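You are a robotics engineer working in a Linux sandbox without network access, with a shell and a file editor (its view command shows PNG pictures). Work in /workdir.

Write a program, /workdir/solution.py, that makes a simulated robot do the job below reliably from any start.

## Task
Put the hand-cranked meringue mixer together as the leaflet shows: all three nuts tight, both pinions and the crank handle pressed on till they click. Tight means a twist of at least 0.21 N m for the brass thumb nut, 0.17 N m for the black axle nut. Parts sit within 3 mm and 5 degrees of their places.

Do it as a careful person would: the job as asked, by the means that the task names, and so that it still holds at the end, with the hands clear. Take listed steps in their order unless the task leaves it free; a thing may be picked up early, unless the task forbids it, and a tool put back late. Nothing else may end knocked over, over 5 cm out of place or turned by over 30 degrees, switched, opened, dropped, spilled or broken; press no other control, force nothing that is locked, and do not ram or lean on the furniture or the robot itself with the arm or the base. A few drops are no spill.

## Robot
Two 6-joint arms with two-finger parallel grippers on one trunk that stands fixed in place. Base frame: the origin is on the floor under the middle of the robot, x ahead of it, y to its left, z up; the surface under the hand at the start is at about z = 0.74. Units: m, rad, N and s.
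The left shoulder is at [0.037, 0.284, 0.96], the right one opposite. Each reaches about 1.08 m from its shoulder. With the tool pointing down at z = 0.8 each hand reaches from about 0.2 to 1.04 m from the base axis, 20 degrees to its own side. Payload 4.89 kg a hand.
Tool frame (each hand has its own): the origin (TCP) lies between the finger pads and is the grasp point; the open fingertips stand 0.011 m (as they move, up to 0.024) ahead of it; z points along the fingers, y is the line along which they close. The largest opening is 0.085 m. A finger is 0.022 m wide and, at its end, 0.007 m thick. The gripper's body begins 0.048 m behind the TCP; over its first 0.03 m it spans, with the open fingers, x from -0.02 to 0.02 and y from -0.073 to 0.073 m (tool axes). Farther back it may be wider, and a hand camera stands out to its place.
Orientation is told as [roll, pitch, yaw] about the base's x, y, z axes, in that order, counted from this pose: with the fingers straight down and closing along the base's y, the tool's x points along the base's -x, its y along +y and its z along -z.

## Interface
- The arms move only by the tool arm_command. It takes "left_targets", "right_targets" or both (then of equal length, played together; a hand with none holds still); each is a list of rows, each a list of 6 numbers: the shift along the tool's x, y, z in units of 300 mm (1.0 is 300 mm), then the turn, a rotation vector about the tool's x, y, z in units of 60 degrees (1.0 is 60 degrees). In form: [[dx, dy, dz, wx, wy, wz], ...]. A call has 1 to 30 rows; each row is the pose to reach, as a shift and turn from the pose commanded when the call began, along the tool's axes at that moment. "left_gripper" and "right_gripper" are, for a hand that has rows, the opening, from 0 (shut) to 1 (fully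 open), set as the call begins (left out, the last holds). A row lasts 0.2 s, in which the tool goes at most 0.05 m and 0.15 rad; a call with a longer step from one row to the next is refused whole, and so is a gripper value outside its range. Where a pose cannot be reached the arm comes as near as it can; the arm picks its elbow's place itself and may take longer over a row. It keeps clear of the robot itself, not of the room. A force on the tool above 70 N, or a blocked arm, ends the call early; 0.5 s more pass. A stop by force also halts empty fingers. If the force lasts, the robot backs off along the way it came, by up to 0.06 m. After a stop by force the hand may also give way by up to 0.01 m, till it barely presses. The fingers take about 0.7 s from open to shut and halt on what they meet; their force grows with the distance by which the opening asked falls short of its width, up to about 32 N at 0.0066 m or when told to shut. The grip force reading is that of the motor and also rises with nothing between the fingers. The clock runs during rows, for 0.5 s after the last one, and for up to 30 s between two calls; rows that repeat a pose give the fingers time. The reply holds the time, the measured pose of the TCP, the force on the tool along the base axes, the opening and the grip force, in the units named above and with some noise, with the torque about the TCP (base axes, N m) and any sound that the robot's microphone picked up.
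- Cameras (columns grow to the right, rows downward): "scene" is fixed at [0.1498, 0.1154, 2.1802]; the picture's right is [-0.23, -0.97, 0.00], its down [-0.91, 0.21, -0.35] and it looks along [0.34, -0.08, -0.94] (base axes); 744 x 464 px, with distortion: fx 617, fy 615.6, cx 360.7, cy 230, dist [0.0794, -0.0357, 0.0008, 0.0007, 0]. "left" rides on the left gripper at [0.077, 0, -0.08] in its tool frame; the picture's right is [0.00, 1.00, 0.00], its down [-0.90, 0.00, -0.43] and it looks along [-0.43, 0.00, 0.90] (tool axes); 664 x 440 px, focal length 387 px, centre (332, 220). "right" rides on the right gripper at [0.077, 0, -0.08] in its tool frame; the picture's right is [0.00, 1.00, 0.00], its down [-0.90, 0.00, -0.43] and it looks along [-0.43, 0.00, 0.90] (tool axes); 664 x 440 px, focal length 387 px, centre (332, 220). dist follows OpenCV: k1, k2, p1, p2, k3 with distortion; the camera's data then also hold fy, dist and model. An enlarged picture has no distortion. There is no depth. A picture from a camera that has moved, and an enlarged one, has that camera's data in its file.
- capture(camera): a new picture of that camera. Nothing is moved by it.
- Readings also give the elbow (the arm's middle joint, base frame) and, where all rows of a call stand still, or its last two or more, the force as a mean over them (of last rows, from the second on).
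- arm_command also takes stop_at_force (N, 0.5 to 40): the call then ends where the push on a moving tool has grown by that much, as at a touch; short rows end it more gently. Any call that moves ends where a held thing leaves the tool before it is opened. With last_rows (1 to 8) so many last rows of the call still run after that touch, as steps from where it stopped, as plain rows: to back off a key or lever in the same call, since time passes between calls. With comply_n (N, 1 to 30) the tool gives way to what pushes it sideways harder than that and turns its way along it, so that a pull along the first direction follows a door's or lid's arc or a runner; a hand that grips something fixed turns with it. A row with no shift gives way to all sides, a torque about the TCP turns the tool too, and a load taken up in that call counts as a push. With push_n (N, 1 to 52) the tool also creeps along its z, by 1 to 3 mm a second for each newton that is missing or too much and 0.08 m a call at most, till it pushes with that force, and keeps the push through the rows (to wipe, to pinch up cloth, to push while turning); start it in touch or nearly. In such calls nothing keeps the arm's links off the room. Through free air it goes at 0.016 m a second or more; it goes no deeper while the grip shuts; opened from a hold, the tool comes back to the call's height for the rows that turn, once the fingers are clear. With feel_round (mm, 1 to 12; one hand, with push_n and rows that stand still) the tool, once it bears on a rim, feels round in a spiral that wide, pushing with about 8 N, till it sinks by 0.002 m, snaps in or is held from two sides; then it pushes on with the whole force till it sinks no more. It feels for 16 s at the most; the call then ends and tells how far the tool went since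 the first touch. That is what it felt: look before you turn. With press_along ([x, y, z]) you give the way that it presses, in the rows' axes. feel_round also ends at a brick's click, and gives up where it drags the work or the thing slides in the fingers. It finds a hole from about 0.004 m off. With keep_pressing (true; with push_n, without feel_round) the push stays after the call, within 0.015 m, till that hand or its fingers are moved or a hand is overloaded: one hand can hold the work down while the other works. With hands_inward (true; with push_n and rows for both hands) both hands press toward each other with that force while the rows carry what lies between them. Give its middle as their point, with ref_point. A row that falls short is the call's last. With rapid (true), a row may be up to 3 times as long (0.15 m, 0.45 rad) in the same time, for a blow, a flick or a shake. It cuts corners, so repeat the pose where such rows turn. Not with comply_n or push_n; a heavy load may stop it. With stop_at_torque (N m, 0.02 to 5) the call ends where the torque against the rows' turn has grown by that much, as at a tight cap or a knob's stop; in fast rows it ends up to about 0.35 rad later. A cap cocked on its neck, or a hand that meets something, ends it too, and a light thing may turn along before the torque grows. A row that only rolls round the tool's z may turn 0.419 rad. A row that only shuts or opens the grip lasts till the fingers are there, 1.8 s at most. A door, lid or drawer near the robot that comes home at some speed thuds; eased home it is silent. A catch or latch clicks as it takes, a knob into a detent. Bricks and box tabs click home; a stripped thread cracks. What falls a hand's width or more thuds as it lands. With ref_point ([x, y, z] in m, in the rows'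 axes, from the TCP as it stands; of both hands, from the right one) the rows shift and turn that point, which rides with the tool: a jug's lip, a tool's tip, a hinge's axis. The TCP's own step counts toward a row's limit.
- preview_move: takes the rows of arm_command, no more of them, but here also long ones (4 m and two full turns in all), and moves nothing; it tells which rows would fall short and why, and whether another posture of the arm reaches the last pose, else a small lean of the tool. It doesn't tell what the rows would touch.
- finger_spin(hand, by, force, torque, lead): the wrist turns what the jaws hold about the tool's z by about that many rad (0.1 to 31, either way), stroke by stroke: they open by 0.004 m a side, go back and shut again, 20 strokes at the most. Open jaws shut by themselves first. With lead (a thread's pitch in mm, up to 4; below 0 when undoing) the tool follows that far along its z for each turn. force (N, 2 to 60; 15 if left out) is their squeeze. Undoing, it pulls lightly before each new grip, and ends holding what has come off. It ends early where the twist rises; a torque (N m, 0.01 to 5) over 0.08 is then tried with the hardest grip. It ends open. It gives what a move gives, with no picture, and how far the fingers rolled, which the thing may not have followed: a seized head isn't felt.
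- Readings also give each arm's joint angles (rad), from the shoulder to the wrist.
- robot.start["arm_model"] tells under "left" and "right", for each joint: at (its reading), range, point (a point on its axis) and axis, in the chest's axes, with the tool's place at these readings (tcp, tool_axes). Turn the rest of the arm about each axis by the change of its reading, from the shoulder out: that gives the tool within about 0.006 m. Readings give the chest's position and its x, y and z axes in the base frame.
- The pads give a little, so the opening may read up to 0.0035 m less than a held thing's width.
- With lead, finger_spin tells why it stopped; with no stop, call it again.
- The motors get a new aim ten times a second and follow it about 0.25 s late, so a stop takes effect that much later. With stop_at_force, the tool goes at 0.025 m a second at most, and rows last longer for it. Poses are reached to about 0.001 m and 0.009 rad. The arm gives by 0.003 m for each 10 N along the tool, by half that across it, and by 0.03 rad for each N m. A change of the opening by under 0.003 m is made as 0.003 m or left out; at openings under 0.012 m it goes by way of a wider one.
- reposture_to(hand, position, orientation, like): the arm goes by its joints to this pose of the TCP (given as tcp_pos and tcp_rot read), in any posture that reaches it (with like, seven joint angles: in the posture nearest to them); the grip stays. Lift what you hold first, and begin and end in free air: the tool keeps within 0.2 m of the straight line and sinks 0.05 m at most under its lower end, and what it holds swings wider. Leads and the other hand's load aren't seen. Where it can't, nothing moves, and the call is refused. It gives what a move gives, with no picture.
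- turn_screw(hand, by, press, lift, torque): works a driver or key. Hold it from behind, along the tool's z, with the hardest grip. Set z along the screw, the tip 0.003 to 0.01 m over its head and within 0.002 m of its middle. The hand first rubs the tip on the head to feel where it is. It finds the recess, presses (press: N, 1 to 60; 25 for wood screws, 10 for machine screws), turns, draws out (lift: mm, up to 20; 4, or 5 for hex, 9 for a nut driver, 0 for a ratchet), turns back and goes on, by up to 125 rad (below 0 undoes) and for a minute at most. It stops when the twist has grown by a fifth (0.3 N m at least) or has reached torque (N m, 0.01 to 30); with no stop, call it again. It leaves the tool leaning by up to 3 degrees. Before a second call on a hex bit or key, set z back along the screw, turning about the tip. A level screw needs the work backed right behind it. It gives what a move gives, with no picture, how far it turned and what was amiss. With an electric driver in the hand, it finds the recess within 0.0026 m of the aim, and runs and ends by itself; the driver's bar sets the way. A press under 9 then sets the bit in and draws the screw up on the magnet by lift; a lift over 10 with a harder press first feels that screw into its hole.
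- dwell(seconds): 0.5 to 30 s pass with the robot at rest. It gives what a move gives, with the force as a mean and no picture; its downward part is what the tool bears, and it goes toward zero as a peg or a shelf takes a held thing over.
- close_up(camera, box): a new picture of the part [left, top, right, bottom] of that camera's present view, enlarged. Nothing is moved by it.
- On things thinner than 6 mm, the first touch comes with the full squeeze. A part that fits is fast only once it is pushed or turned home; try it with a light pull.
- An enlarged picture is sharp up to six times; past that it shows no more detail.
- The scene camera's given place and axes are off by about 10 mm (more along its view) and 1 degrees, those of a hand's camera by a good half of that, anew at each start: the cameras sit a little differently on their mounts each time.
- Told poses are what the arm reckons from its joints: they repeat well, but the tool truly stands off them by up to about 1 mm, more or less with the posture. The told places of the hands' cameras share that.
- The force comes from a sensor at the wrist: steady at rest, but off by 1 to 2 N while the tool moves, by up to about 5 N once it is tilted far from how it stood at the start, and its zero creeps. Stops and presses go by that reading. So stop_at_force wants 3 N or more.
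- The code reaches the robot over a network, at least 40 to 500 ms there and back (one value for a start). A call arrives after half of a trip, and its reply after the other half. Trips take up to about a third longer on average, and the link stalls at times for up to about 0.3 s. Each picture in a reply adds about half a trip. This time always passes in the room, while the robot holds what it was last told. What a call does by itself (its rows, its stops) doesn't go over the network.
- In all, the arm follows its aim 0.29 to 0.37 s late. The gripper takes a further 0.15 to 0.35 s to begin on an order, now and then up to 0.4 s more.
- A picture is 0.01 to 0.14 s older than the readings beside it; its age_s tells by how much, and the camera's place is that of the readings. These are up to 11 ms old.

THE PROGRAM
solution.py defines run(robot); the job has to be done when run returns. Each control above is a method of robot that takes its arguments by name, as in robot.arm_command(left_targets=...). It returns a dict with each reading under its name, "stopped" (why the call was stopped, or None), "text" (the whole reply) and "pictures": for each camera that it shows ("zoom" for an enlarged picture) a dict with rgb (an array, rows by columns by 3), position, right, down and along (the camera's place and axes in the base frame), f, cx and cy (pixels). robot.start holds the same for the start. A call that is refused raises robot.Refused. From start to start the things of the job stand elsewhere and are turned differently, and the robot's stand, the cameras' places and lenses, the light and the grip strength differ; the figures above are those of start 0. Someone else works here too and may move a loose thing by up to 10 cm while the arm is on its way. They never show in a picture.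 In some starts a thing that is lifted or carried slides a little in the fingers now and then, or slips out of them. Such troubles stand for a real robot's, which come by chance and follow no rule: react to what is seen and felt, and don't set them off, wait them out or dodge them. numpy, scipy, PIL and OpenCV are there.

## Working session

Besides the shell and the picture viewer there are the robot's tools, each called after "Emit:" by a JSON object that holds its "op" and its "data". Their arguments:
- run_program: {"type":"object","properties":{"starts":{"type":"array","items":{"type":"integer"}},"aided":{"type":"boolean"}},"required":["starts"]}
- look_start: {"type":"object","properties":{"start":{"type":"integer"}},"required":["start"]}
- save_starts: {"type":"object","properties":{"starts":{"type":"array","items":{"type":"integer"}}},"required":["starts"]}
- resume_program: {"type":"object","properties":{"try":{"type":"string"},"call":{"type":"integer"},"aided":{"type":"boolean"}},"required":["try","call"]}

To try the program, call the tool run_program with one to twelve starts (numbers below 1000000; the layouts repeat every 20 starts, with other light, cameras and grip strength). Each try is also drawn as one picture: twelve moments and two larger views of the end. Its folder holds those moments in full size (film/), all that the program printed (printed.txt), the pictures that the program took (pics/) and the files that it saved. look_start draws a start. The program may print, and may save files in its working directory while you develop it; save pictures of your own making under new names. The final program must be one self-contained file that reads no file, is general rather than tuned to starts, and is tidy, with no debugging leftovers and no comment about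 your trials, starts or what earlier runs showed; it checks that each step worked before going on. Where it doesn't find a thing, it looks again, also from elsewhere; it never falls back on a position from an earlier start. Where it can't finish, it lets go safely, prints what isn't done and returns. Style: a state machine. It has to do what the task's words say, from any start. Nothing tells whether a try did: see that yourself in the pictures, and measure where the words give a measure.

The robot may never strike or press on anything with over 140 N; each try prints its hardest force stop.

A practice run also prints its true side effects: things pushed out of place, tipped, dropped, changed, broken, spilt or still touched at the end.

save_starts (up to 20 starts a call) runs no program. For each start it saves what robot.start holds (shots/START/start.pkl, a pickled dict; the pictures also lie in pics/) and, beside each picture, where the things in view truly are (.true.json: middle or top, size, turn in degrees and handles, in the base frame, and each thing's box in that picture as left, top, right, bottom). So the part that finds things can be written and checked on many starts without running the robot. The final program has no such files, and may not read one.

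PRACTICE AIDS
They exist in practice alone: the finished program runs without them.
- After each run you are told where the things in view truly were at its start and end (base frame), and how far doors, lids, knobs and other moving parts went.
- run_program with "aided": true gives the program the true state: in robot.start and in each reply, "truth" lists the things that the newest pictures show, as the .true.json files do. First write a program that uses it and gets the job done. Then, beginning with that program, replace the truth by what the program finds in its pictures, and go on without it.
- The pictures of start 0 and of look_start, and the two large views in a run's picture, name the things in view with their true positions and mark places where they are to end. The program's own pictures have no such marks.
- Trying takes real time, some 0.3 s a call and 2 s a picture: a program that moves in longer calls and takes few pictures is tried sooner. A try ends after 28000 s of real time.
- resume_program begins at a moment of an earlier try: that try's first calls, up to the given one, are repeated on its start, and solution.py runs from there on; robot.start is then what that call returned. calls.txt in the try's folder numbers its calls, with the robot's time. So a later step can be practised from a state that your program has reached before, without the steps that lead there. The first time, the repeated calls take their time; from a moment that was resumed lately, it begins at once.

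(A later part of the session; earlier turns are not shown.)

Emit:
{"op": "run_program", "data": {"starts": [89,60,43,44,46,53,58]}}

```text
start 89: the program ran to its end; ended at 2195 s after 714 calls; force stops 0; side effects: none; picture: runs/015_start89/film.png
truly, at the start (base frame, m): beater stand middle [0.611, 0.039, 0.801], turned -92.0 degrees; bowl ring middle [0.596, 0.232, 0.757], turned 89.0 degrees; copper bowl middle [0.51, 0.417, 0.785], turned -106.0 degrees; bridge middle [0.748, 0.304, 0.786], turned -91.0 degrees; balloon beater middle [0.782, -0.047, 0.759], turned 176.0 degrees; balloon beater middle [0.765, -0.245, 0.798], turned 90.0 degrees; spacer middle [0.713, -0.276, 0.755], turned -114.0 degrees; big gear middle [0.603, -0.349, 0.763], turned 77.0 degrees; washer middle [0.695, -0.215, 0.759], turned 90.0 degrees; brass thumb nut middle [0.579, -0.167, 0.756], turned -92.0 degrees; pinion middle [0.708, -0.103, 0.752], turned 39.0 degrees; brass thumb nut middle [0.603, -0.261, 0.756], turned 131.0 degrees; pinion middle [0.641, -0.121, 0.755], turned 36.0 degrees; black axle nut middle [0.829, -0.295, 0.752], turned -90.0 degrees; crank handle middle [0.762, -0.312, 0.759], turned -84.0 degrees; drying board middle [0.67, -0.25, 0.761], turned -90.0 degrees
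truly, at the end (base frame, m): beater stand middle [0.611, 0.039, 0.801], turned -92.0 degrees; bowl ring middle [0.612, 0.038, 0.764], turned 44.0 degrees; copper bowl middle [0.611, 0.037, 0.8], turned -84.0 degrees; bridge middle [0.627, 0.039, 0.87], turned -92.0 degrees; balloon beater middle [0.611, 0.015, 0.822], turned -148.0 degrees; balloon beater middle [0.612, 0.063, 0.822], turned 91.0 degrees; big gear middle [0.657, 0.038, 0.877], turned -91.0 degrees; brass thumb nut middle [0.609, -0.047, 0.857], turned -82.0 degrees; pinion middle [0.611, 0.015, 0.867], turned -179.0 degrees; brass thumb nut middle [0.614, 0.125, 0.857], turned 114.0 degrees; pinion middle [0.612, 0.063, 0.867], turned 51.0 degrees; black axle nut middle [0.657, 0.038, 0.897], turned 174.0 degrees; crank handle middle [0.688, 0.037, 0.899], turned -117.0 degrees; drying board middle [0.667, 0.306, 0.749], turned -91.0 degrees; drying board middle [0.67, -0.25, 0.761], turned -90.0 degrees
done 14/14 real 3304s cpu 279s ['5:carry: the beater does not line up with its seat', '10:pick: the gear slipped out of the fingers', '12:find: the cap nut is not where it was', '13:carry: the handle slipped out of the fingers', '13:carry: the handle slipped out of the fingers'] 5

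start 60: the program ran to its end; ended at 2045 s after 651 calls; force stops 0; side effects: none; picture: runs/015_start60/film.png
truly, at the start (base frame, m): beater stand middle [0.611, 0.022, 0.801], turned -87.0 degrees; bowl ring middle [0.532, 0.222, 0.757], turned 41.0 degrees; copper bowl middle [0.583, 0.423, 0.787], turned -81.0 degrees; bridge middle [0.74, 0.299, 0.786], turned -93.0 degrees; balloon beater middle [0.765, -0.16, 0.798], turned 90.0 degrees; balloon beater middle [0.765, -0.245, 0.798], turned 90.0 degrees; spacer middle [0.572, -0.272, 0.755], turned 166.0 degrees; big gear middle [0.607, -0.372, 0.763], turned -147.0 degrees; washer middle [0.695, -0.215, 0.759], turned 90.0 degrees; brass thumb nut middle [0.68, -0.262, 0.756], turned -36.0 degrees; pinion middle [0.518, -0.171, 0.751], turned 160.0 degrees; brass thumb nut middle [0.735, -0.061, 0.747], turned -23.0 degrees; pinion middle [0.556, -0.219, 0.755], turned 102.0 degrees; black axle nut middle [0.772, -0.43, 0.748], turned 165.0 degrees; crank handle middle [0.696, -0.351, 0.759], turned -146.0 degrees; drying board middle [0.67, -0.25, 0.761], turned -90.0 degrees
truly, at the end (base frame, m): beater stand middle [0.611, 0.022, 0.801], turned -87.0 degrees; bowl ring middle [0.612, 0.023, 0.764], turned 18.0 degrees; copper bowl middle [0.612, 0.023, 0.8], turned -103.0 degrees; bridge middle [0.628, 0.022, 0.87], turned -87.0 degrees; balloon beater middle [0.613, -0.002, 0.822], turned 90.0 degrees; balloon beater middle [0.61, 0.045, 0.822], turned 89.0 degrees; spacer middle [0.657, 0.024, 0.856], turned 180.0 degrees; big gear middle [0.657, 0.024, 0.877], turned -85.0 degrees; washer middle [0.657, 0.024, 0.887], turned 91.0 degrees; brass thumb nut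 middle [0.616, -0.064, 0.857], turned -73.0 degrees; pinion middle [0.613, -0.002, 0.867], turned -150.0 degrees; brass thumb nut middle [0.607, 0.108, 0.857], turned 55.0 degrees; pinion middle [0.61, 0.045, 0.867], turned 69.0 degrees; black axle nut middle [0.657, 0.024, 0.897], turned -76.0 degrees; crank handle middle [0.688, 0.027, 0.899], turned -22.0 degrees; drying board middle [0.659, 0.304, 0.749], turned -93.0 degrees
done 14/14 real 3121s cpu 273s ['4:carry: the thumb nut slipped out of the fingers', '9:carry: the spacer slipped out of the fingers'] 2

start 43: the program ran to its end; ended at 1618 s after 506 calls; force stops 0; side effects: none; picture: runs/015_start43/film.png
truly, at the start (base frame, m): beater stand middle [0.565, -0.021, 0.801], turned -91.0 degrees; bowl ring middle [0.468, 0.171, 0.756], turned 3.0 degrees; copper bowl middle [0.432, 0.345, 0.784], turned -73.0 degrees; bridge middle [0.721, 0.279, 0.785], turned 0.0 degrees; balloon beater middle [0.687, -0.169, 0.798], turned -93.0 degrees; balloon beater middle [0.589, -0.325, 0.798], turned -123.0 degrees; spacer middle [0.679, -0.108, 0.746], turned -21.0 degrees; big gear middle [0.481, -0.426, 0.763], turned -106.0 degrees; washer middle [0.645, -0.265, 0.759], turned 90.0 degrees; brass thumb nut middle [0.578, -0.231, 0.756], turned 41.0 degrees; pinion middle [0.467, -0.166, 0.751], turned -119.0 degrees; brass thumb nut middle [0.49, -0.287, 0.756], turned 14.0 degrees; pinion middle [0.654, -0.323, 0.755], turned -56.0 degrees; black axle nut middle [0.773, -0.437, 0.753], turned 45.0 degrees; crank handle middle [0.654, -0.47, 0.75], turned -83.0 degrees; drying board middle [0.6, 0.28, 0.749], turned -87.0 degrees
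truly, at the end (base frame, m): beater stand middle [0.565, -0.021, 0.801], turned -91.0 degrees; bowl ring middle [0.566, -0.022, 0.764], turned -68.0 degrees; copper bowl middle [0.566, -0.022, 0.8], turned -56.0 degrees; bridge middle [0.581, -0.022, 0.87], turned -91.0 degrees; balloon beater middle [0.565, -0.045, 0.822], turned -94.0 degrees; balloon beater middle [0.566, 0.002, 0.822], turned -123.0 degrees; big gear middle [0.611, -0.022, 0.877], turned -92.0 degrees; brass thumb nut middle [0.566, 0.065, 0.857], turned 58.0 degrees; pinion middle [0.565, -0.045, 0.867], turned -81.0 degrees; brass thumb nut middle [0.564, -0.107, 0.857], turned 1.0 degrees; pinion middle [0.566, 0.002, 0.867], turned -72.0 degrees; black axle nut middle [0.611, -0.022, 0.897], turned 38.0 degrees; crank handle middle [0.642, -0.023, 0.899], turned 161.0 degrees; drying board middle [0.6, 0.28, 0.749], turned -87.0 degrees; drying board middle [0.62, -0.3, 0.761], turned -90.0 degrees
done 14/14 real 2586s cpu 139s ['9:find: no spacer is to be seen'] 1

start 44: the program ran to its end; ended at 1528 s after 503 calls; force stops 0; side effects: none; picture: runs/015_start44/film.png
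truly, at the start (base frame, m): beater stand middle [0.557, -0.015, 0.801], turned -89.0 degrees; bowl ring middle [0.55, 0.185, 0.757], turned 90.0 degrees; copper bowl middle [0.513, 0.364, 0.787], turned -126.0 degrees; bridge middle [0.707, 0.218, 0.787], turned 76.0 degrees; balloon beater middle [0.67, -0.112, 0.789], turned 44.0 degrees; balloon beater middle [0.609, -0.323, 0.798], turned -19.0 degrees; spacer middle [0.595, -0.174, 0.755], turned -164.0 degrees; big gear middle [0.472, -0.393, 0.763], turned -87.0 degrees; washer middle [0.624, -0.27, 0.759], turned 92.0 degrees; brass thumb nut middle [0.524, -0.176, 0.756], turned -27.0 degrees; pinion middle [0.664, -0.283, 0.755], turned 111.0 degrees; brass thumb nut middle [0.508, -0.324, 0.756], turned -174.0 degrees; pinion middle [0.703, -0.258, 0.755], turned -180.0 degrees; black axle nut middle [0.738, -0.436, 0.757], turned -66.0 degrees; crank handle middle [0.667, -0.422, 0.759], turned 178.0 degrees; drying board middle [0.62, 0.26, 0.749], turned -90.0 degrees
truly, at the end (base frame, m): beater stand middle [0.557, -0.015, 0.801], turned -89.0 degrees; bowl ring middle [0.557, -0.014, 0.764], turned 60.0 degrees; copper bowl middle [0.557, -0.013, 0.8], turned 161.0 degrees; bridge middle [0.573, -0.014, 0.87], turned -89.0 degrees; balloon beater middle [0.558, -0.038, 0.822], turned 43.0 degrees; balloon beater middle [0.558, 0.01, 0.822], turned -18.0 degrees; spacer middle [0.603, -0.013, 0.856], turned -148.0 degrees; big gear middle [0.603, -0.014, 0.877], turned -88.0 degrees; brass thumb nut middle [0.559, -0.101, 0.857], turned -58.0 degrees; pinion middle [0.558, -0.038, 0.867], turned -174.0 degrees; brass thumb nut middle [0.555, 0.071, 0.857], turned 141.0 degrees; pinion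 middle [0.558, 0.01, 0.867], turned 106.0 degrees; black axle nut middle [0.603, -0.014, 0.897], turned -74.0 degrees; crank handle middle [0.634, -0.013, 0.899], turned -124.0 degrees; drying board middle [0.6, -0.306, 0.761], turned -88.0 degrees; drying board middle [0.62, 0.26, 0.749], turned -90.0 degrees
done 14/14 real 2450s cpu 160s [] 0

start 46: the program ran to its end; ended at 1856 s after 680 calls; force stops 0; side effects: none; picture: runs/015_start46/film.png
truly, at the start (base frame, m): beater stand middle [0.569, 0.077, 0.801], turned -93.0 degrees; bowl ring middle [0.54, 0.264, 0.757], turned -13.0 degrees; copper bowl middle [0.547, 0.446, 0.787], turned 84.0 degrees; bridge middle [0.682, 0.37, 0.786], turned -87.0 degrees; balloon beater middle [0.715, -0.114, 0.798], turned 91.0 degrees; balloon beater middle [0.485, -0.085, 0.798], turned 72.0 degrees; spacer middle [0.63, -0.084, 0.755], turned 97.0 degrees; big gear middle [0.472, -0.319, 0.762], turned 116.0 degrees; washer middle [0.646, -0.17, 0.759], turned 91.0 degrees; brass thumb nut middle [0.657, -0.222, 0.756], turned 16.0 degrees; pinion middle [0.72, -0.022, 0.746], turned 116.0 degrees; brass thumb nut middle [0.575, -0.133, 0.756], turned 147.0 degrees; pinion middle [0.588, -0.203, 0.755], turned -79.0 degrees; black axle nut middle [0.692, -0.292, 0.757], turned -34.0 degrees; crank handle middle [0.755, -0.299, 0.759], turned -30.0 degrees; drying board middle [0.601, 0.366, 0.749], turned -87.0 degrees
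truly, at the end (base frame, m): beater stand middle [0.569, 0.077, 0.801], turned -93.0 degrees; bowl ring middle [0.569, 0.076, 0.764], turned 146.0 degrees; copper bowl middle [0.569, 0.075, 0.8], turned 104.0 degrees; bridge middle [0.585, 0.075, 0.87], turned -93.0 degrees; balloon beater middle [0.568, 0.053, 0.822], turned 91.0 degrees; balloon beater middle [0.571, 0.1, 0.822], turned 73.0 degrees; big gear middle [0.615, 0.074, 0.877], turned -91.0 degrees; washer middle [0.615, 0.074, 0.887], turned 91.0 degrees; brass thumb nut middle [0.565, -0.009, 0.857], turned 13.0 degrees; pinion middle [0.568, 0.053, 0.867], turned -169.0 degrees; brass thumb nut middle [0.573, 0.163, 0.857], turned 121.0 degrees; pinion middle [0.571, 0.1, 0.867], turned -94.0 degrees; black axle nut middle [0.615, 0.074, 0.897], turned -41.0 degrees; crank handle middle [0.646, 0.074, 0.899], turned -68.0 degrees; drying board middle [0.601, 0.366, 0.749], turned -87.0 degrees; drying board middle [0.621, -0.205, 0.761], turned -89.0 degrees
done 14/14 real 2901s cpu 305s ['0:carry: the ring slipped out of the fingers', '4:pick: the thumb nut slipped out of the fingers', '10:pick: the gear slipped out of the fingers', '13:carry: the handle slipped out of the fingers'] 4

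start 53: the program ran to its end; ended at 1974 s after 667 calls; force stops 0; side effects: none; picture: runs/015_start53/film.png
truly, at the start (base frame, m): beater stand middle [0.659, -0.06, 0.801], turned -94.0 degrees; bowl ring middle [0.645, 0.156, 0.757], turned 92.0 degrees; copper bowl middle [0.646, 0.296, 0.787], turned 92.0 degrees; bridge middle [0.794, 0.236, 0.786], turned -88.0 degrees; balloon beater middle [0.735, -0.238, 0.798], turned 1.0 degrees; balloon beater middle [0.834, -0.165, 0.789], turned -129.0 degrees; spacer middle [0.692, -0.348, 0.755], turned -127.0 degrees; big gear middle [0.595, -0.503, 0.761], turned -124.0 degrees; washer middle [0.74, -0.32, 0.759], turned 89.0 degrees; brass thumb nut middle [0.58, -0.369, 0.756], turned -5.0 degrees; pinion middle [0.676, -0.254, 0.755], turned 89.0 degrees; brass thumb nut middle [0.649, -0.3, 0.756], turned 90.0 degrees; pinion middle [0.788, -0.317, 0.755], turned 159.0 degrees; black axle nut middle [0.721, -0.483, 0.757], turned 171.0 degrees; crank handle middle [0.817, -0.463, 0.759], turned 107.0 degrees; drying board middle [0.714, -0.354, 0.761], turned -91.0 degrees
truly, at the end (base frame, m): beater stand middle [0.659, -0.06, 0.801], turned -94.0 degrees; bowl ring middle [0.659, -0.059, 0.764], turned 103.0 degrees; copper bowl middle [0.658, -0.058, 0.8], turned -164.0 degrees; bridge middle [0.675, -0.061, 0.87], turned -94.0 degrees; balloon beater middle [0.658, -0.084, 0.822], turned 1.0 degrees; balloon beater middle [0.662, -0.037, 0.822], turned -129.0 degrees; big gear middle [0.705, -0.063, 0.877], turned -92.0 degrees; brass thumb nut middle [0.653, -0.146, 0.857], turned -22.0 degrees; pinion middle [0.662, -0.037, 0.867], turned 74.0 degrees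; brass thumb nut middle [0.666, 0.026, 0.857], turned 82.0 degrees; pinion middle [0.658, -0.084, 0.867], turned -96.0 degrees; black axle nut middle [0.705, -0.063, 0.897], turned 149.0 degrees; crank handle middle [0.736, -0.064, 0.899], turned -43.0 degrees
done 14/14 real 3070s cpu 209s ['1:seat: the bowl sticks 3 mm above its seat', '2:pick: the bridge slipped out of the fingers', '2:pick: the bridge slipped out of the fingers', '2:carry: the bridge slipped out of the fingers'] 4

start 58: the program ran to its end; ended at 1374 s after 460 calls; force stops 0; side effects: none; picture: runs/015_start58/film.png
truly, at the start (base frame, m): beater stand middle [0.605, -0.02, 0.801], turned -90.0 degrees; bowl ring middle [0.6, 0.185, 0.757], turned 90.0 degrees; copper bowl middle [0.529, 0.373, 0.787], turned 91.0 degrees; bridge middle [0.753, 0.13, 0.779], turned -76.0 degrees; balloon beater middle [0.714, -0.117, 0.789], turned 111.0 degrees; balloon beater middle [0.701, -0.205, 0.798], turned 19.0 degrees; spacer middle [0.57, -0.313, 0.755], turned 116.0 degrees; big gear middle [0.607, -0.411, 0.763], turned -18.0 degrees; washer middle [0.695, -0.265, 0.759], turned 90.0 degrees; brass thumb nut middle [0.679, -0.315, 0.756], turned -140.0 degrees; pinion middle [0.794, -0.119, 0.746], turned -166.0 degrees; brass thumb nut middle [0.549, -0.254, 0.756], turned 56.0 degrees; pinion middle [0.639, -0.238, 0.755], turned -167.0 degrees; black axle nut middle [0.811, -0.39, 0.757], turned 22.0 degrees; crank handle middle [0.79, -0.43, 0.759], turned 178.0 degrees; drying board middle [0.67, 0.26, 0.749], turned -90.0 degrees
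truly, at the end (base frame, m): beater stand middle [0.605, -0.02, 0.801], turned -90.0 degrees; bowl ring middle [0.605, -0.019, 0.764], turned 45.0 degrees; copper bowl middle [0.605, -0.018, 0.8], turned 70.0 degrees; bridge middle [0.621, -0.02, 0.87], turned -90.0 degrees; balloon beater middle [0.606, 0.004, 0.822], turned 111.0 degrees; balloon beater middle [0.605, -0.044, 0.822], turned 17.0 degrees; big gear middle [0.651, -0.021, 0.877], turned -88.0 degrees; washer middle [0.651, -0.02, 0.887], turned 90.0 degrees; brass thumb nut middle [0.605, -0.106, 0.857], turned -173.0 degrees; pinion middle [0.605, -0.044, 0.867], turned -120.0 degrees; brass thumb nut middle [0.605, 0.066, 0.857], turned 42.0 degrees; pinion middle [0.606, 0.004, 0.867], turned -167.0 degrees; black axle nut middle [0.651, -0.02, 0.897], turned -38.0 degrees; crank handle middle [0.682, -0.02, 0.899], turned -82.0 degrees; drying board middle [0.67, -0.3, 0.761], turned -90.0 degrees; drying board middle [0.67, 0.26, 0.749], turned -90.0 degrees
done 14/14 real 2265s cpu 128s [] 0
```

```bash
cd /workdir; grep -n -B8 -A6 '!!' runs/015_start89/log.txt | cut -c1-220 | head -120
```

```text
107-    o046_hand_beater s=0.68 c=0.84 n=123 d=[0.1, 0.1, 0.4] r=[-0.1, 2.4, -0.1] heart=[-0.1, -0.0, 35.5] pitch=-2.5 o=0.008
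108-    o047_ref_bridge s=0.84 c=0.89 n=216 d=[-0.4, -0.1, -0.0] r=[-0.0, -0.0, -0.0]
109-    o048_hand_beater s=0.81 c=0.83 n=123 d=[-0.2, 0.1, 0.3] r=[-0.0, 0.1, -0.0] heart=[-0.4, -0.1, 35.4] pitch=-0.2 o=0.008
110-    o049_ref_bridge s=0.85 c=0.87 n=216 d=[0.2, 0.0, 0.0] r=[-0.0, -0.0, 0.0]
111-    o050_hand_beater s=0.68 c=0.84 n=123 d=[0.1, 0.1, 0.4] r=[-0.1, 2.6, -0.1] heart=[-0.1, -0.0, 35.5] pitch=-2.7 o=0.008
112-    o051_ref_bridge s=0.83 c=0.89 n=216 d=[-0.0, -0.0, -0.0] r=[-0.0, -0.0, -0.0]
113-    o052_hand_beater s=0.81 c=0.84 n=123 d=[-0.2, 0.1, 0.3] r=[-0.0, 0.2, -0.0] heart=[-0.4, -0.1, 35.4] pitch=-0.3 o=0.008
114-    o053_ref_bridge s=0.85 c=0.90 n=214 d=[-0.1, 0.4, 0.0] r=[-0.0, -0.0, 0.0]
115:  !! Trouble the beater does not line up with its seat
116-[843s #217] RECOVER beater (5) right
117-Trying again: the beater does not line up with its seat.
118-[845s #218] CARRY beater (5) right
119-    o054_hand_beater s=0.78 c=0.83 n=123 d=[-0.2, 0.0, 0.3] r=[0.1, 0.3, -0.0] heart=[-0.4, -0.1, 35.4] pitch=-0.4 o=0.008
120-    o055_ref_bridge s=0.84 c=0.90 n=215 d=[0.2, -0.2, -0.0] r=[-0.0, -0.0, -0.0]
121-[849s #221] SEAT beater (5) right
--
203-[1163s #351] ADVANCE spacer (9) right
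204-[1163s #351] FIND gear (10) right
205-    o092_find_gear s=0.87 c=0.85 n=1013 at=[602.7, -349.3, 762.7] tilt=0 d=[0.0, -0.1, 0.5]
206-    grasp right pitch=0 lean=0 yaw=30 h=[16.0, 6.0] o=0.038 cpu=4
207-[1175s #356] PICK gear (10) right
208-    o094_ref_gear s=0.88 c=0.86 n=482 d=[0.1, 0.0, 0.0] r=[-0.1, 0.1, -0.0]
209-    #362 arm_command {'stop_at_force': 5} p=[602.7, -349.4, 782.6] F=[-0.8, -2.2, 0.5] o=0.0381  
210-    #364 arm_command {} p=[602.3, -349.3, 813.2] F=[-1.3, -1.8, -0.4] o=0.0 stopped in row 7 (right hand): the held thing left the tool; the comma  load=[-54.4, -386.3, -83.2]
211:  !! Lost the gear slipped out of the fingers
212-[1198s #364] RECOVER gear (10) right
213-Trying again: the gear slipped out of the fingers.
214-[1200s #365] SURVEY gear (10) right
215-    table 0.7391 [[0.2, -0.72], [1.03, 0.74]] [[1.8, -0.1, 1.1], [-0.2, 0.0, 0.4]] stand [611.1, 39.7, 739.1] -1.6 [('gear', [602.2, -349.4]), ('handle', [760.0, -312.0]), ('cap nut', [828.3, -294.9]), ('washer', [69
216-[1285s #406] FIND gear (10) left
217-    o095_find_gear s=0.85 c=0.85 n=1013 at=[602.6, -349.7, 762.5] tilt=0 d=[0.4, -0.3, -0.2]
--
240-    o107_ref_bridge s=0.81 c=0.92 n=94 d=[0.1, -0.2, 0.0] r=[0.0, 0.0, 0.1]
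241-[1399s #450] SEAT washer (11) right
242-    #453 arm_command {'stop_at_force': 4} p=[657.4, 37.2, 909.1] F=[-1.2, -1.7, 0.8] o=0.0221 stopped in row 8 (right hand): the force on the tool changed by as muc  load=[-0.2, -0.1, 0.9]
243-[1411s #455] CHECK washer (11) right
244-    o108_ref_washer s=0.96 c=0.65 n=126 d=[0.2, 0.0, 0.9] r=[0.1, -0.1, 0.0]
245-[1411s #456] ADVANCE washer (11) right
246-[1411s #456] FIND cap nut (12) right
247-    o109_find_capnut s=0.50 c=0.70 n=257 at=[827.7, -295.8, 752.5] tilt=17 d=[-0.2, -0.9, 1.8]
248:  !! Lost the cap nut is not where it was
249-[1423s #461] RECOVER cap nut (12) right
250-Trying again: the cap nut is not where it was.
251-[1428s #462] SURVEY cap nut (12) right
252-    table 0.7392 [[0.2, -0.72], [1.03, 0.74]] [[1.8, -0.1, 1.1], [-0.2, 0.0, 0.4]] stand [610.8, 39.7, 739.2] -1.6 [('handle', [761.2, -312.7]), ('cap nut', [832.6, -296.3])]
253-[1510s #503] FIND cap nut (12) left
254-    o111_find_capnut s=0.83 c=0.74 n=360 at=[828.9, -295.6, 751.5] tilt=87 d=[-2.4, 0.9, 2.1]
--
293-    o129_find_handle s=0.96 c=0.68 n=282 at=[762.2, -312.3, 759.0] tilt=84 d=[-0.9, 0.6, 1.1]
294-    grasp right pitch=63 lean=21 yaw=-8 h=[45.5, 3.0] o=0.0365 cpu=2
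295-[1871s #572] PICK handle (13) right
296-    o131_ref_handle s=0.91 c=0.65 n=124 d=[-0.2, -0.1, 0.2] r=[-0.0, -0.2, 0.0]
297-    #577 arm_command {'stop_at_force': 5} p=[737.3, -308.9, 780.0] F=[-0.5, -1.9, 0.1] o=0.0368  
298-    o132_hand_handle s=0.93 c=0.34 n=80 d=[0.5, -0.2, -0.8] r=[0.4, -0.1, 0.2] heart=[-13.6, -0.2, 26.9] pitch=63.2 o=0.0227
299-[1891s #580] CARRY handle (13) right
300-    #581 arm_command {} p=[734.5, -293.7, 977.0] F=[-0.5, -2.7, 0.0] o=0.0 stopped in row 12 (right hand): the held thing left the tool; the comm ['heard: thud'] load=[96.9, -338.5, 80.7]
301:  !! Lost the handle slipped out of the fingers
302-[1896s #581] RECOVER handle (13) right
303-Trying again: the handle slipped out of the fingers.
304-[1898s #582] SURVEY handle (13) right
305-    table 0.7395 [[0.2, -0.72], [1.03, 0.74]] [[1.8, -0.1, 1.1], [-0.2, 0.0, 0.4]] stand [610.8, 39.9, 739.5] -1.8 [('handle', [761.8, -314.4])]
306-[1972s #619] FIND handle (13) left
307-    o133_find_handle s=0.95 c=0.69 n=282 at=[763.9, -314.8, 759.1] tilt=84 d=[0.2, -0.1, 0.8]
308-    grasp right pitch=63 lean=21 yaw=-10 h=[45.5, 3.0] o=0.0365 cpu=4
309-[1990s #625] PICK handle (13) right
310-    o135_ref_handle s=0.91 c=0.66 n=126 d=[-0.3, -0.0, 0.2] r=[-0.0, -0.2, 0.0]
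311-    #630 arm_command {'stop_at_force': 5} p=[738.9, -310.9, 780.4] F=[-0.6, -2.3, 0.3] o=0.0368  
312-    o136_hand_handle s=0.95 c=0.35 n=79 d=[0.9, -0.0, -0.7] r=[0.1, 0.2, 0.1] heart=[-13.3, -0.0, 27.2] pitch=63.1 o=0.0224
313-[2012s #633] CARRY handle (13) right
314-    #634 arm_command {} p=[738.3, -310.4, 909.7] F=[-0.4, -2.5, -0.7] o=0.0 stopped in row 7 (right hand): the held thing left the tool; the comma  load=[101.0, -356.2, 13.5]
315:  !! Lost the handle slipped out of the fingers
316-[2016s #634] RECOVER handle (13) right
317-Trying again: the handle slipped out of the fingers.
318-[2018s #635] SURVEY handle (13) right
319-    table 0.7406 [[0.2, -0.72], [1.03, 0.74]] [[1.8, -0.1, 1.1], [-0.2, 0.0, 0.4]] stand [611.1, 39.8, 740.6] -1.7 [('handle', [751.3, -321.4])]
320-[2099s #674] FIND handle (13) left
321-    o137_find_handle s=0.96 c=0.69 n=282 at=[753.1, -321.9, 759.5] tilt=84 d=[-0.1, -0.2, 0.9]
```

View /workdir/runs/015_start89/film.png

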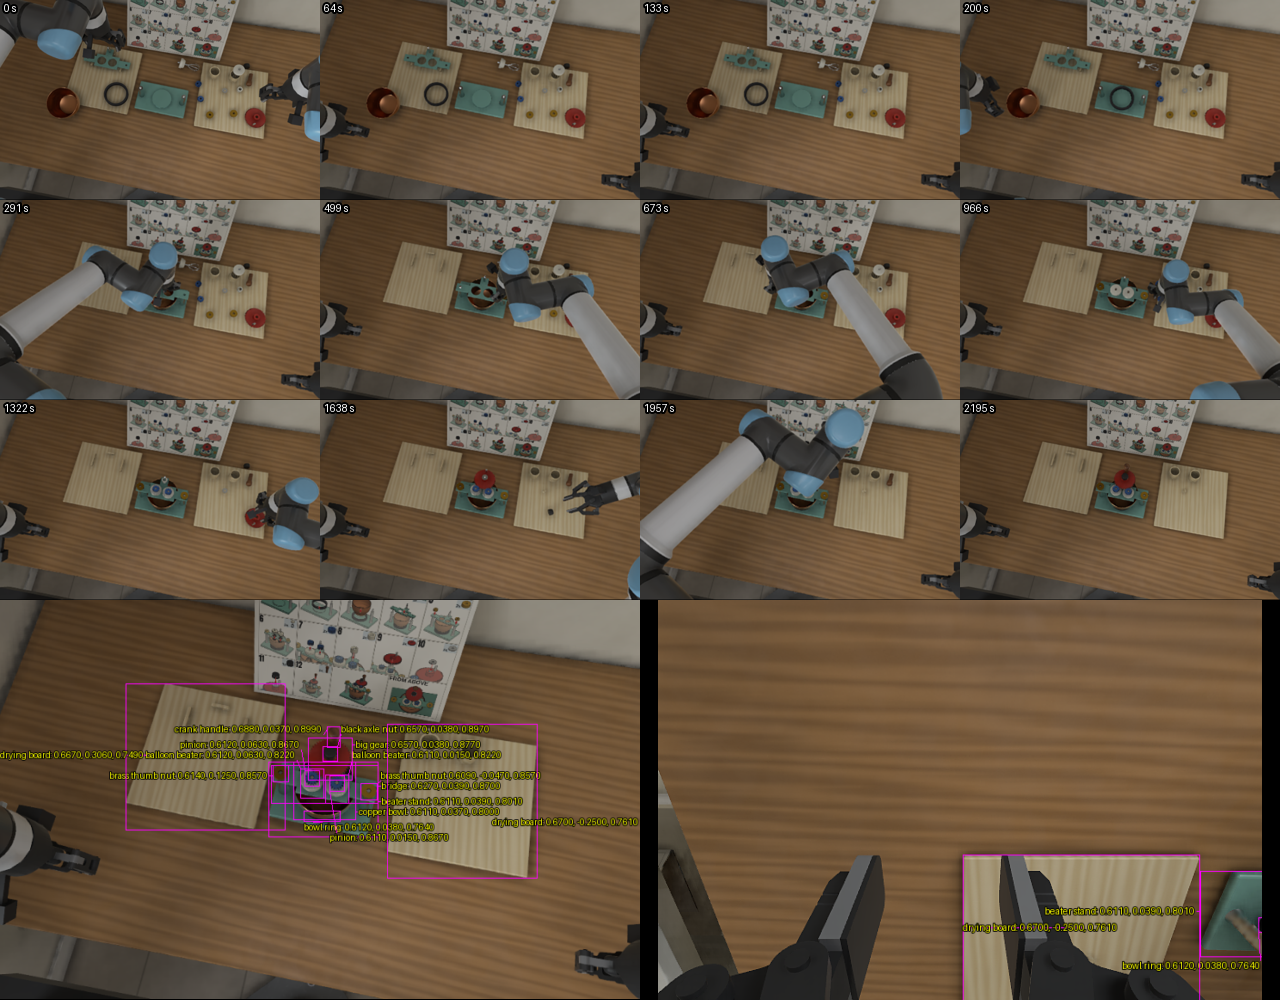

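```bash
cd /workdir && grep -n -B22 -A14 'sticks' runs/015_start53/log.txt | cut -c1-260 | head -60; echo; grep -n 'slipped\|left the tool' runs/015_*/log.txt | grep -v Trying | grep 'left the tool' | cut -c1-250
```

```text
17-[158s #64] ADVANCE ring (0) left
18-[158s #64] FIND bowl (1) left
19-    o008_find_bowl s=0.82 c=0.80 n=542 at=[647.4, 296.6, 788.6] tilt=0 d=[-0.2, 0.3, 0.7]
20-    grasp left pitch=0 lean=0 yaw=0 h=[67.0, 10.0] o=0.018000000000000002 cpu=2
21-[169s #69] PICK bowl (1) left
22-    o010_ref_bowl s=0.95 c=0.80 n=164 d=[0.4, -0.4, -0.2] r=[0.0, -0.2, 0.0]
23-    #74 arm_command {'stop_at_force': 5} p=[648.4, 356.3, 831.8] F=[0.7, 0.0, -0.5] o=0.0176  
24-    o011_hand_bowl s=0.84 c=0.89 n=74 d=[-1.2, 0.7, 0.4] r=[-0.3, -0.8, -0.7] heart=[-0.7, -59.3, 43.8] pitch=0.8 o=0.0048
25-[187s #77] CARRY bowl (1) left
26-    o012_hand_bowl s=0.81 c=0.79 n=74 d=[-1.3, 0.5, 0.3] r=[-0.1, -0.9, -0.8] heart=[-0.8, -59.5, 43.6] pitch=1.0 o=0.0048
27-    o013_ref_stand s=0.54 c=0.74 n=121 d=[0.2, 0.5, 0.0] r=[0.0, -0.0, -1.0]
28-[199s #82] SEAT bowl (1) left
29-    #85 arm_command {'stop_at_force': 4} p=[638.2, -5.2, 847.4] F=[0.8, -1.7, -2.5] o=0.0048 stopped in row 5 (left hand): the force on the tool changed by as much  load=[1.7, -0.9, 4.9]
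30-    #86 arm_command {'stop_at_force': 7} p=[637.3, -4.3, 845.7] F=[0.7, -1.0, -1.3] o=0.0048 stopped in row 4 (left hand): the force on the tool changed by as much  load=[1.3, -0.8, 3.8]
31-    o014_hand_bowl s=0.81 c=0.72 n=74 d=[-1.2, 0.8, 0.3] r=[-0.3, -0.8, -0.7] heart=[-0.7, -59.2, 43.6] pitch=0.8 o=0.0048
32-    #88 arm_command {'push_n': 9, 'feel_round': 3} p=[635.8, -3.2, 844.1] F=[-2.1, -3.9, 7.0] o=0.0048   load=[0.7, -0.1, 3.1]
33-       ['the left tool went since the first touch: [-0.0015, 0.0011, -0.0012]']
34-    #89 arm_command {'stop_at_force': 6} p=[636.2, -3.2, 844.1] F=[-0.1, -3.4, -1.6] o=0.0048 stopped in row 3 (left hand): the force on the tool changed by as much  load=[1.5, 0.2, 3.0]
35-    #90 arm_command {'stop_at_force': 9} p=[636.1, -3.4, 844.1] F=[0.3, -1.8, -0.5] o=0.0048 stopped in row 4 (left hand): the force on the tool changed by as much  load=[1.8, 0.0, 3.1]
36-    #91 arm_command {'push_n': 9, 'feel_round': 5} p=[637.8, -7.4, 843.3] F=[-3.1, -0.4, 8.2] o=0.0044   load=[4.1, -4.3, 2.7]
37-       ['the left tool went since the first touch: [0.0017, -0.0039, -0.0007]']
38-    #92 arm_command {'stop_at_force': 6} p=[637.9, -7.5, 843.4] F=[-0.2, -0.4, 0.6] o=0.0044 stopped in row 3 (left hand): the force on the tool changed by as much  load=[4.3, -4.2, 2.7]
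39:  !! Trouble the bowl sticks 3 mm above its seat
40-[247s #92] RECOVER bowl (1) left
41:Trying again: the bowl sticks 3 mm above its seat.
42-[250s #93] CARRY bowl (1) left
43-    o015_hand_bowl s=0.78 c=0.78 n=74 d=[-1.3, 0.2, 0.0] r=[-0.1, -1.0, -0.8] heart=[-0.8, -59.8, 43.4] pitch=1.0 o=0.0048
44-    o016_ref_stand s=0.56 c=0.72 n=114 d=[-0.1, -0.1, -0.0] r=[0.0, -0.0, -0.0]
45-[255s #96] SEAT bowl (1) left
46-    #99 arm_command {'stop_at_force': 4} p=[636.5, -4.0, 849.2] F=[0.1, -0.4, -1.1] o=0.0044 stopped in row 6 (left hand): the force on the tool changed by as much  load=[0.1, 0.8, 6.5]
47-    #100 arm_command {'stop_at_force': 7} p=[636.4, -4.1, 845.5] F=[0.2, -0.6, -3.1] o=0.0044 stopped in row 5 (left hand): the force on the tool changed by as much  load=[-0.2, 0.8, 2.6]
48-    o017_hand_bowl s=0.69 c=0.73 n=77 d=[3.9, -0.5, 0.2] r=[-0.4, 7.9, 0.1] heart=[4.5, -60.5, 43.5] pitch=-7.8 o=0.0044
49-    #102 arm_command {'push_n': 9, 'feel_round': 3} p=[632.3, 4.1, 835.6] F=[-1.0, 1.4, 3.6] o=0.0044   load=[-11.5, 0.8, -3.8]
50-       ['the left tool went since the first touch: [-0.0042, 0.008, -0.0074]']
51-    #103 arm_command {'stop_at_force': 6} p=[631.9, 4.3, 836.0] F=[-2.1, 1.5, 2.2] o=0.0044 stopped in row 1 (left hand): the force on the tool changed by as much  load=[-11.9, 1.0, -3.4]
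52-[287s #105] CHECK bowl (1) left
53-    o018_ref_bowl s=0.52 c=0.87 n=119 d=[0.3, 0.1, -0.3] r=[0.4, 2.2, 0.1]
54-[287s #106] FIND bowl (1) left
55-    o019_find_bowl s=0.86 c=0.81 n=558 at=[655.8, -49.7, 810.3] tilt=15 d=[-3.7, 9.9, 10.9]

runs/015_start46/log.txt:11:    #56 arm_command {} p=[576.8, 88.2, 913.1] F=[0.4, 0.0, -0.3] o=0.0 stopped in row 16 (left hand): the held thing left the tool; the comma  load=[-1.1, 57.0, 125.2]
runs/015_start46/log.txt:104:    #243 arm_command {} p=[575.1, -134.5, 807.4] F=[-0.3, 0.6, -1.1] o=0.0 stopped in row 6 (right hand): the held thing left the tool; the comma  load=[3.6, -296.7, -79.2]
runs/015_start46/log.txt:231:    #477 arm_command {} p=[467.2, -319.0, 811.6] F=[-1.1, -0.4, -1.2] o=0.0 stopped in row 6 (right hand): the held thing left the tool; the comma  load=[-139.0, -391.8, -85.4]
runs/015_start46/log.txt:300:    #614 arm_command {} p=[613.9, -214.2, 828.3] F=[-1.5, -0.6, -0.8] o=0.0 stopped in row 13 (right hand): the held thing left the tool; the comm  load=[1.6, -301.5, -90.0]
runs/015_start53/log.txt:76:    #143 arm_command {} p=[780.1, 234.5, 814.4] F=[0.5, -0.2, -0.1] o=0.0 stopped in row 6 (left hand): the held thing left the tool; the comman  load=[121.3, 294.1, -51.0]
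runs/015_start53/log.txt:88:    #199 arm_command {} p=[780.3, 233.8, 814.8] F=[0.0, 0.0, -0.6] o=0.0 stopped in row 5 (left hand): the held thing left the tool; the comman  load=[121.9, 294.1, -51.1]
runs/015_start53/log.txt:102:    #257 arm_command {} p=[776.7, 72.8, 872.7] F=[0.2, 0.7, -1.0] o=0.0 stopped in row 12 (left hand): the held thing left the tool; the comma  load=[119.4, 132.4, 5.9]
runs/015_start60/log.txt:88:    #174 arm_command {} p=[762.6, 9.7, 841.3] F=[0.1, 0.2, 0.5] o=0.0 stopped in row 10 (right hand): the held thing left the tool; the comm  load=[156.3, -98.7, -44.5]
runs/015_start60/log.txt:218:    #414 arm_command {} p=[679.2, -164.6, 809.0] F=[-0.7, 0.3, 0.8] o=0.0 stopped in row 11 (right hand): the held thing left the tool; the comm  load=[21.9, -188.9, -71.4]
runs/015_start89/log.txt:210:    #364 arm_command {} p=[602.3, -349.3, 813.2] F=[-1.3, -1.8, -0.4] o=0.0 stopped in row 7 (right hand): the held thing left the tool; the comma  load=[-54.4, -386.3, -83.2]
runs/015_start89/log.txt:300:    #581 arm_command {} p=[734.5, -293.7, 977.0] F=[-0.5, -2.7, 0.0] o=0.0 stopped in row 12 (right hand): the held thing left the tool; the comm ['heard: thud'] load=[96.9, -338.5, 80.7]
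runs/015_start89/log.txt:314:    #634 arm_command {} p=[738.3, -310.4, 909.7] F=[-0.4, -2.5, -0.7] o=0.0 stopped in row 7 (right hand): the held thing left the tool; the comma  load=[101.0, -356.2, 13.5]
```

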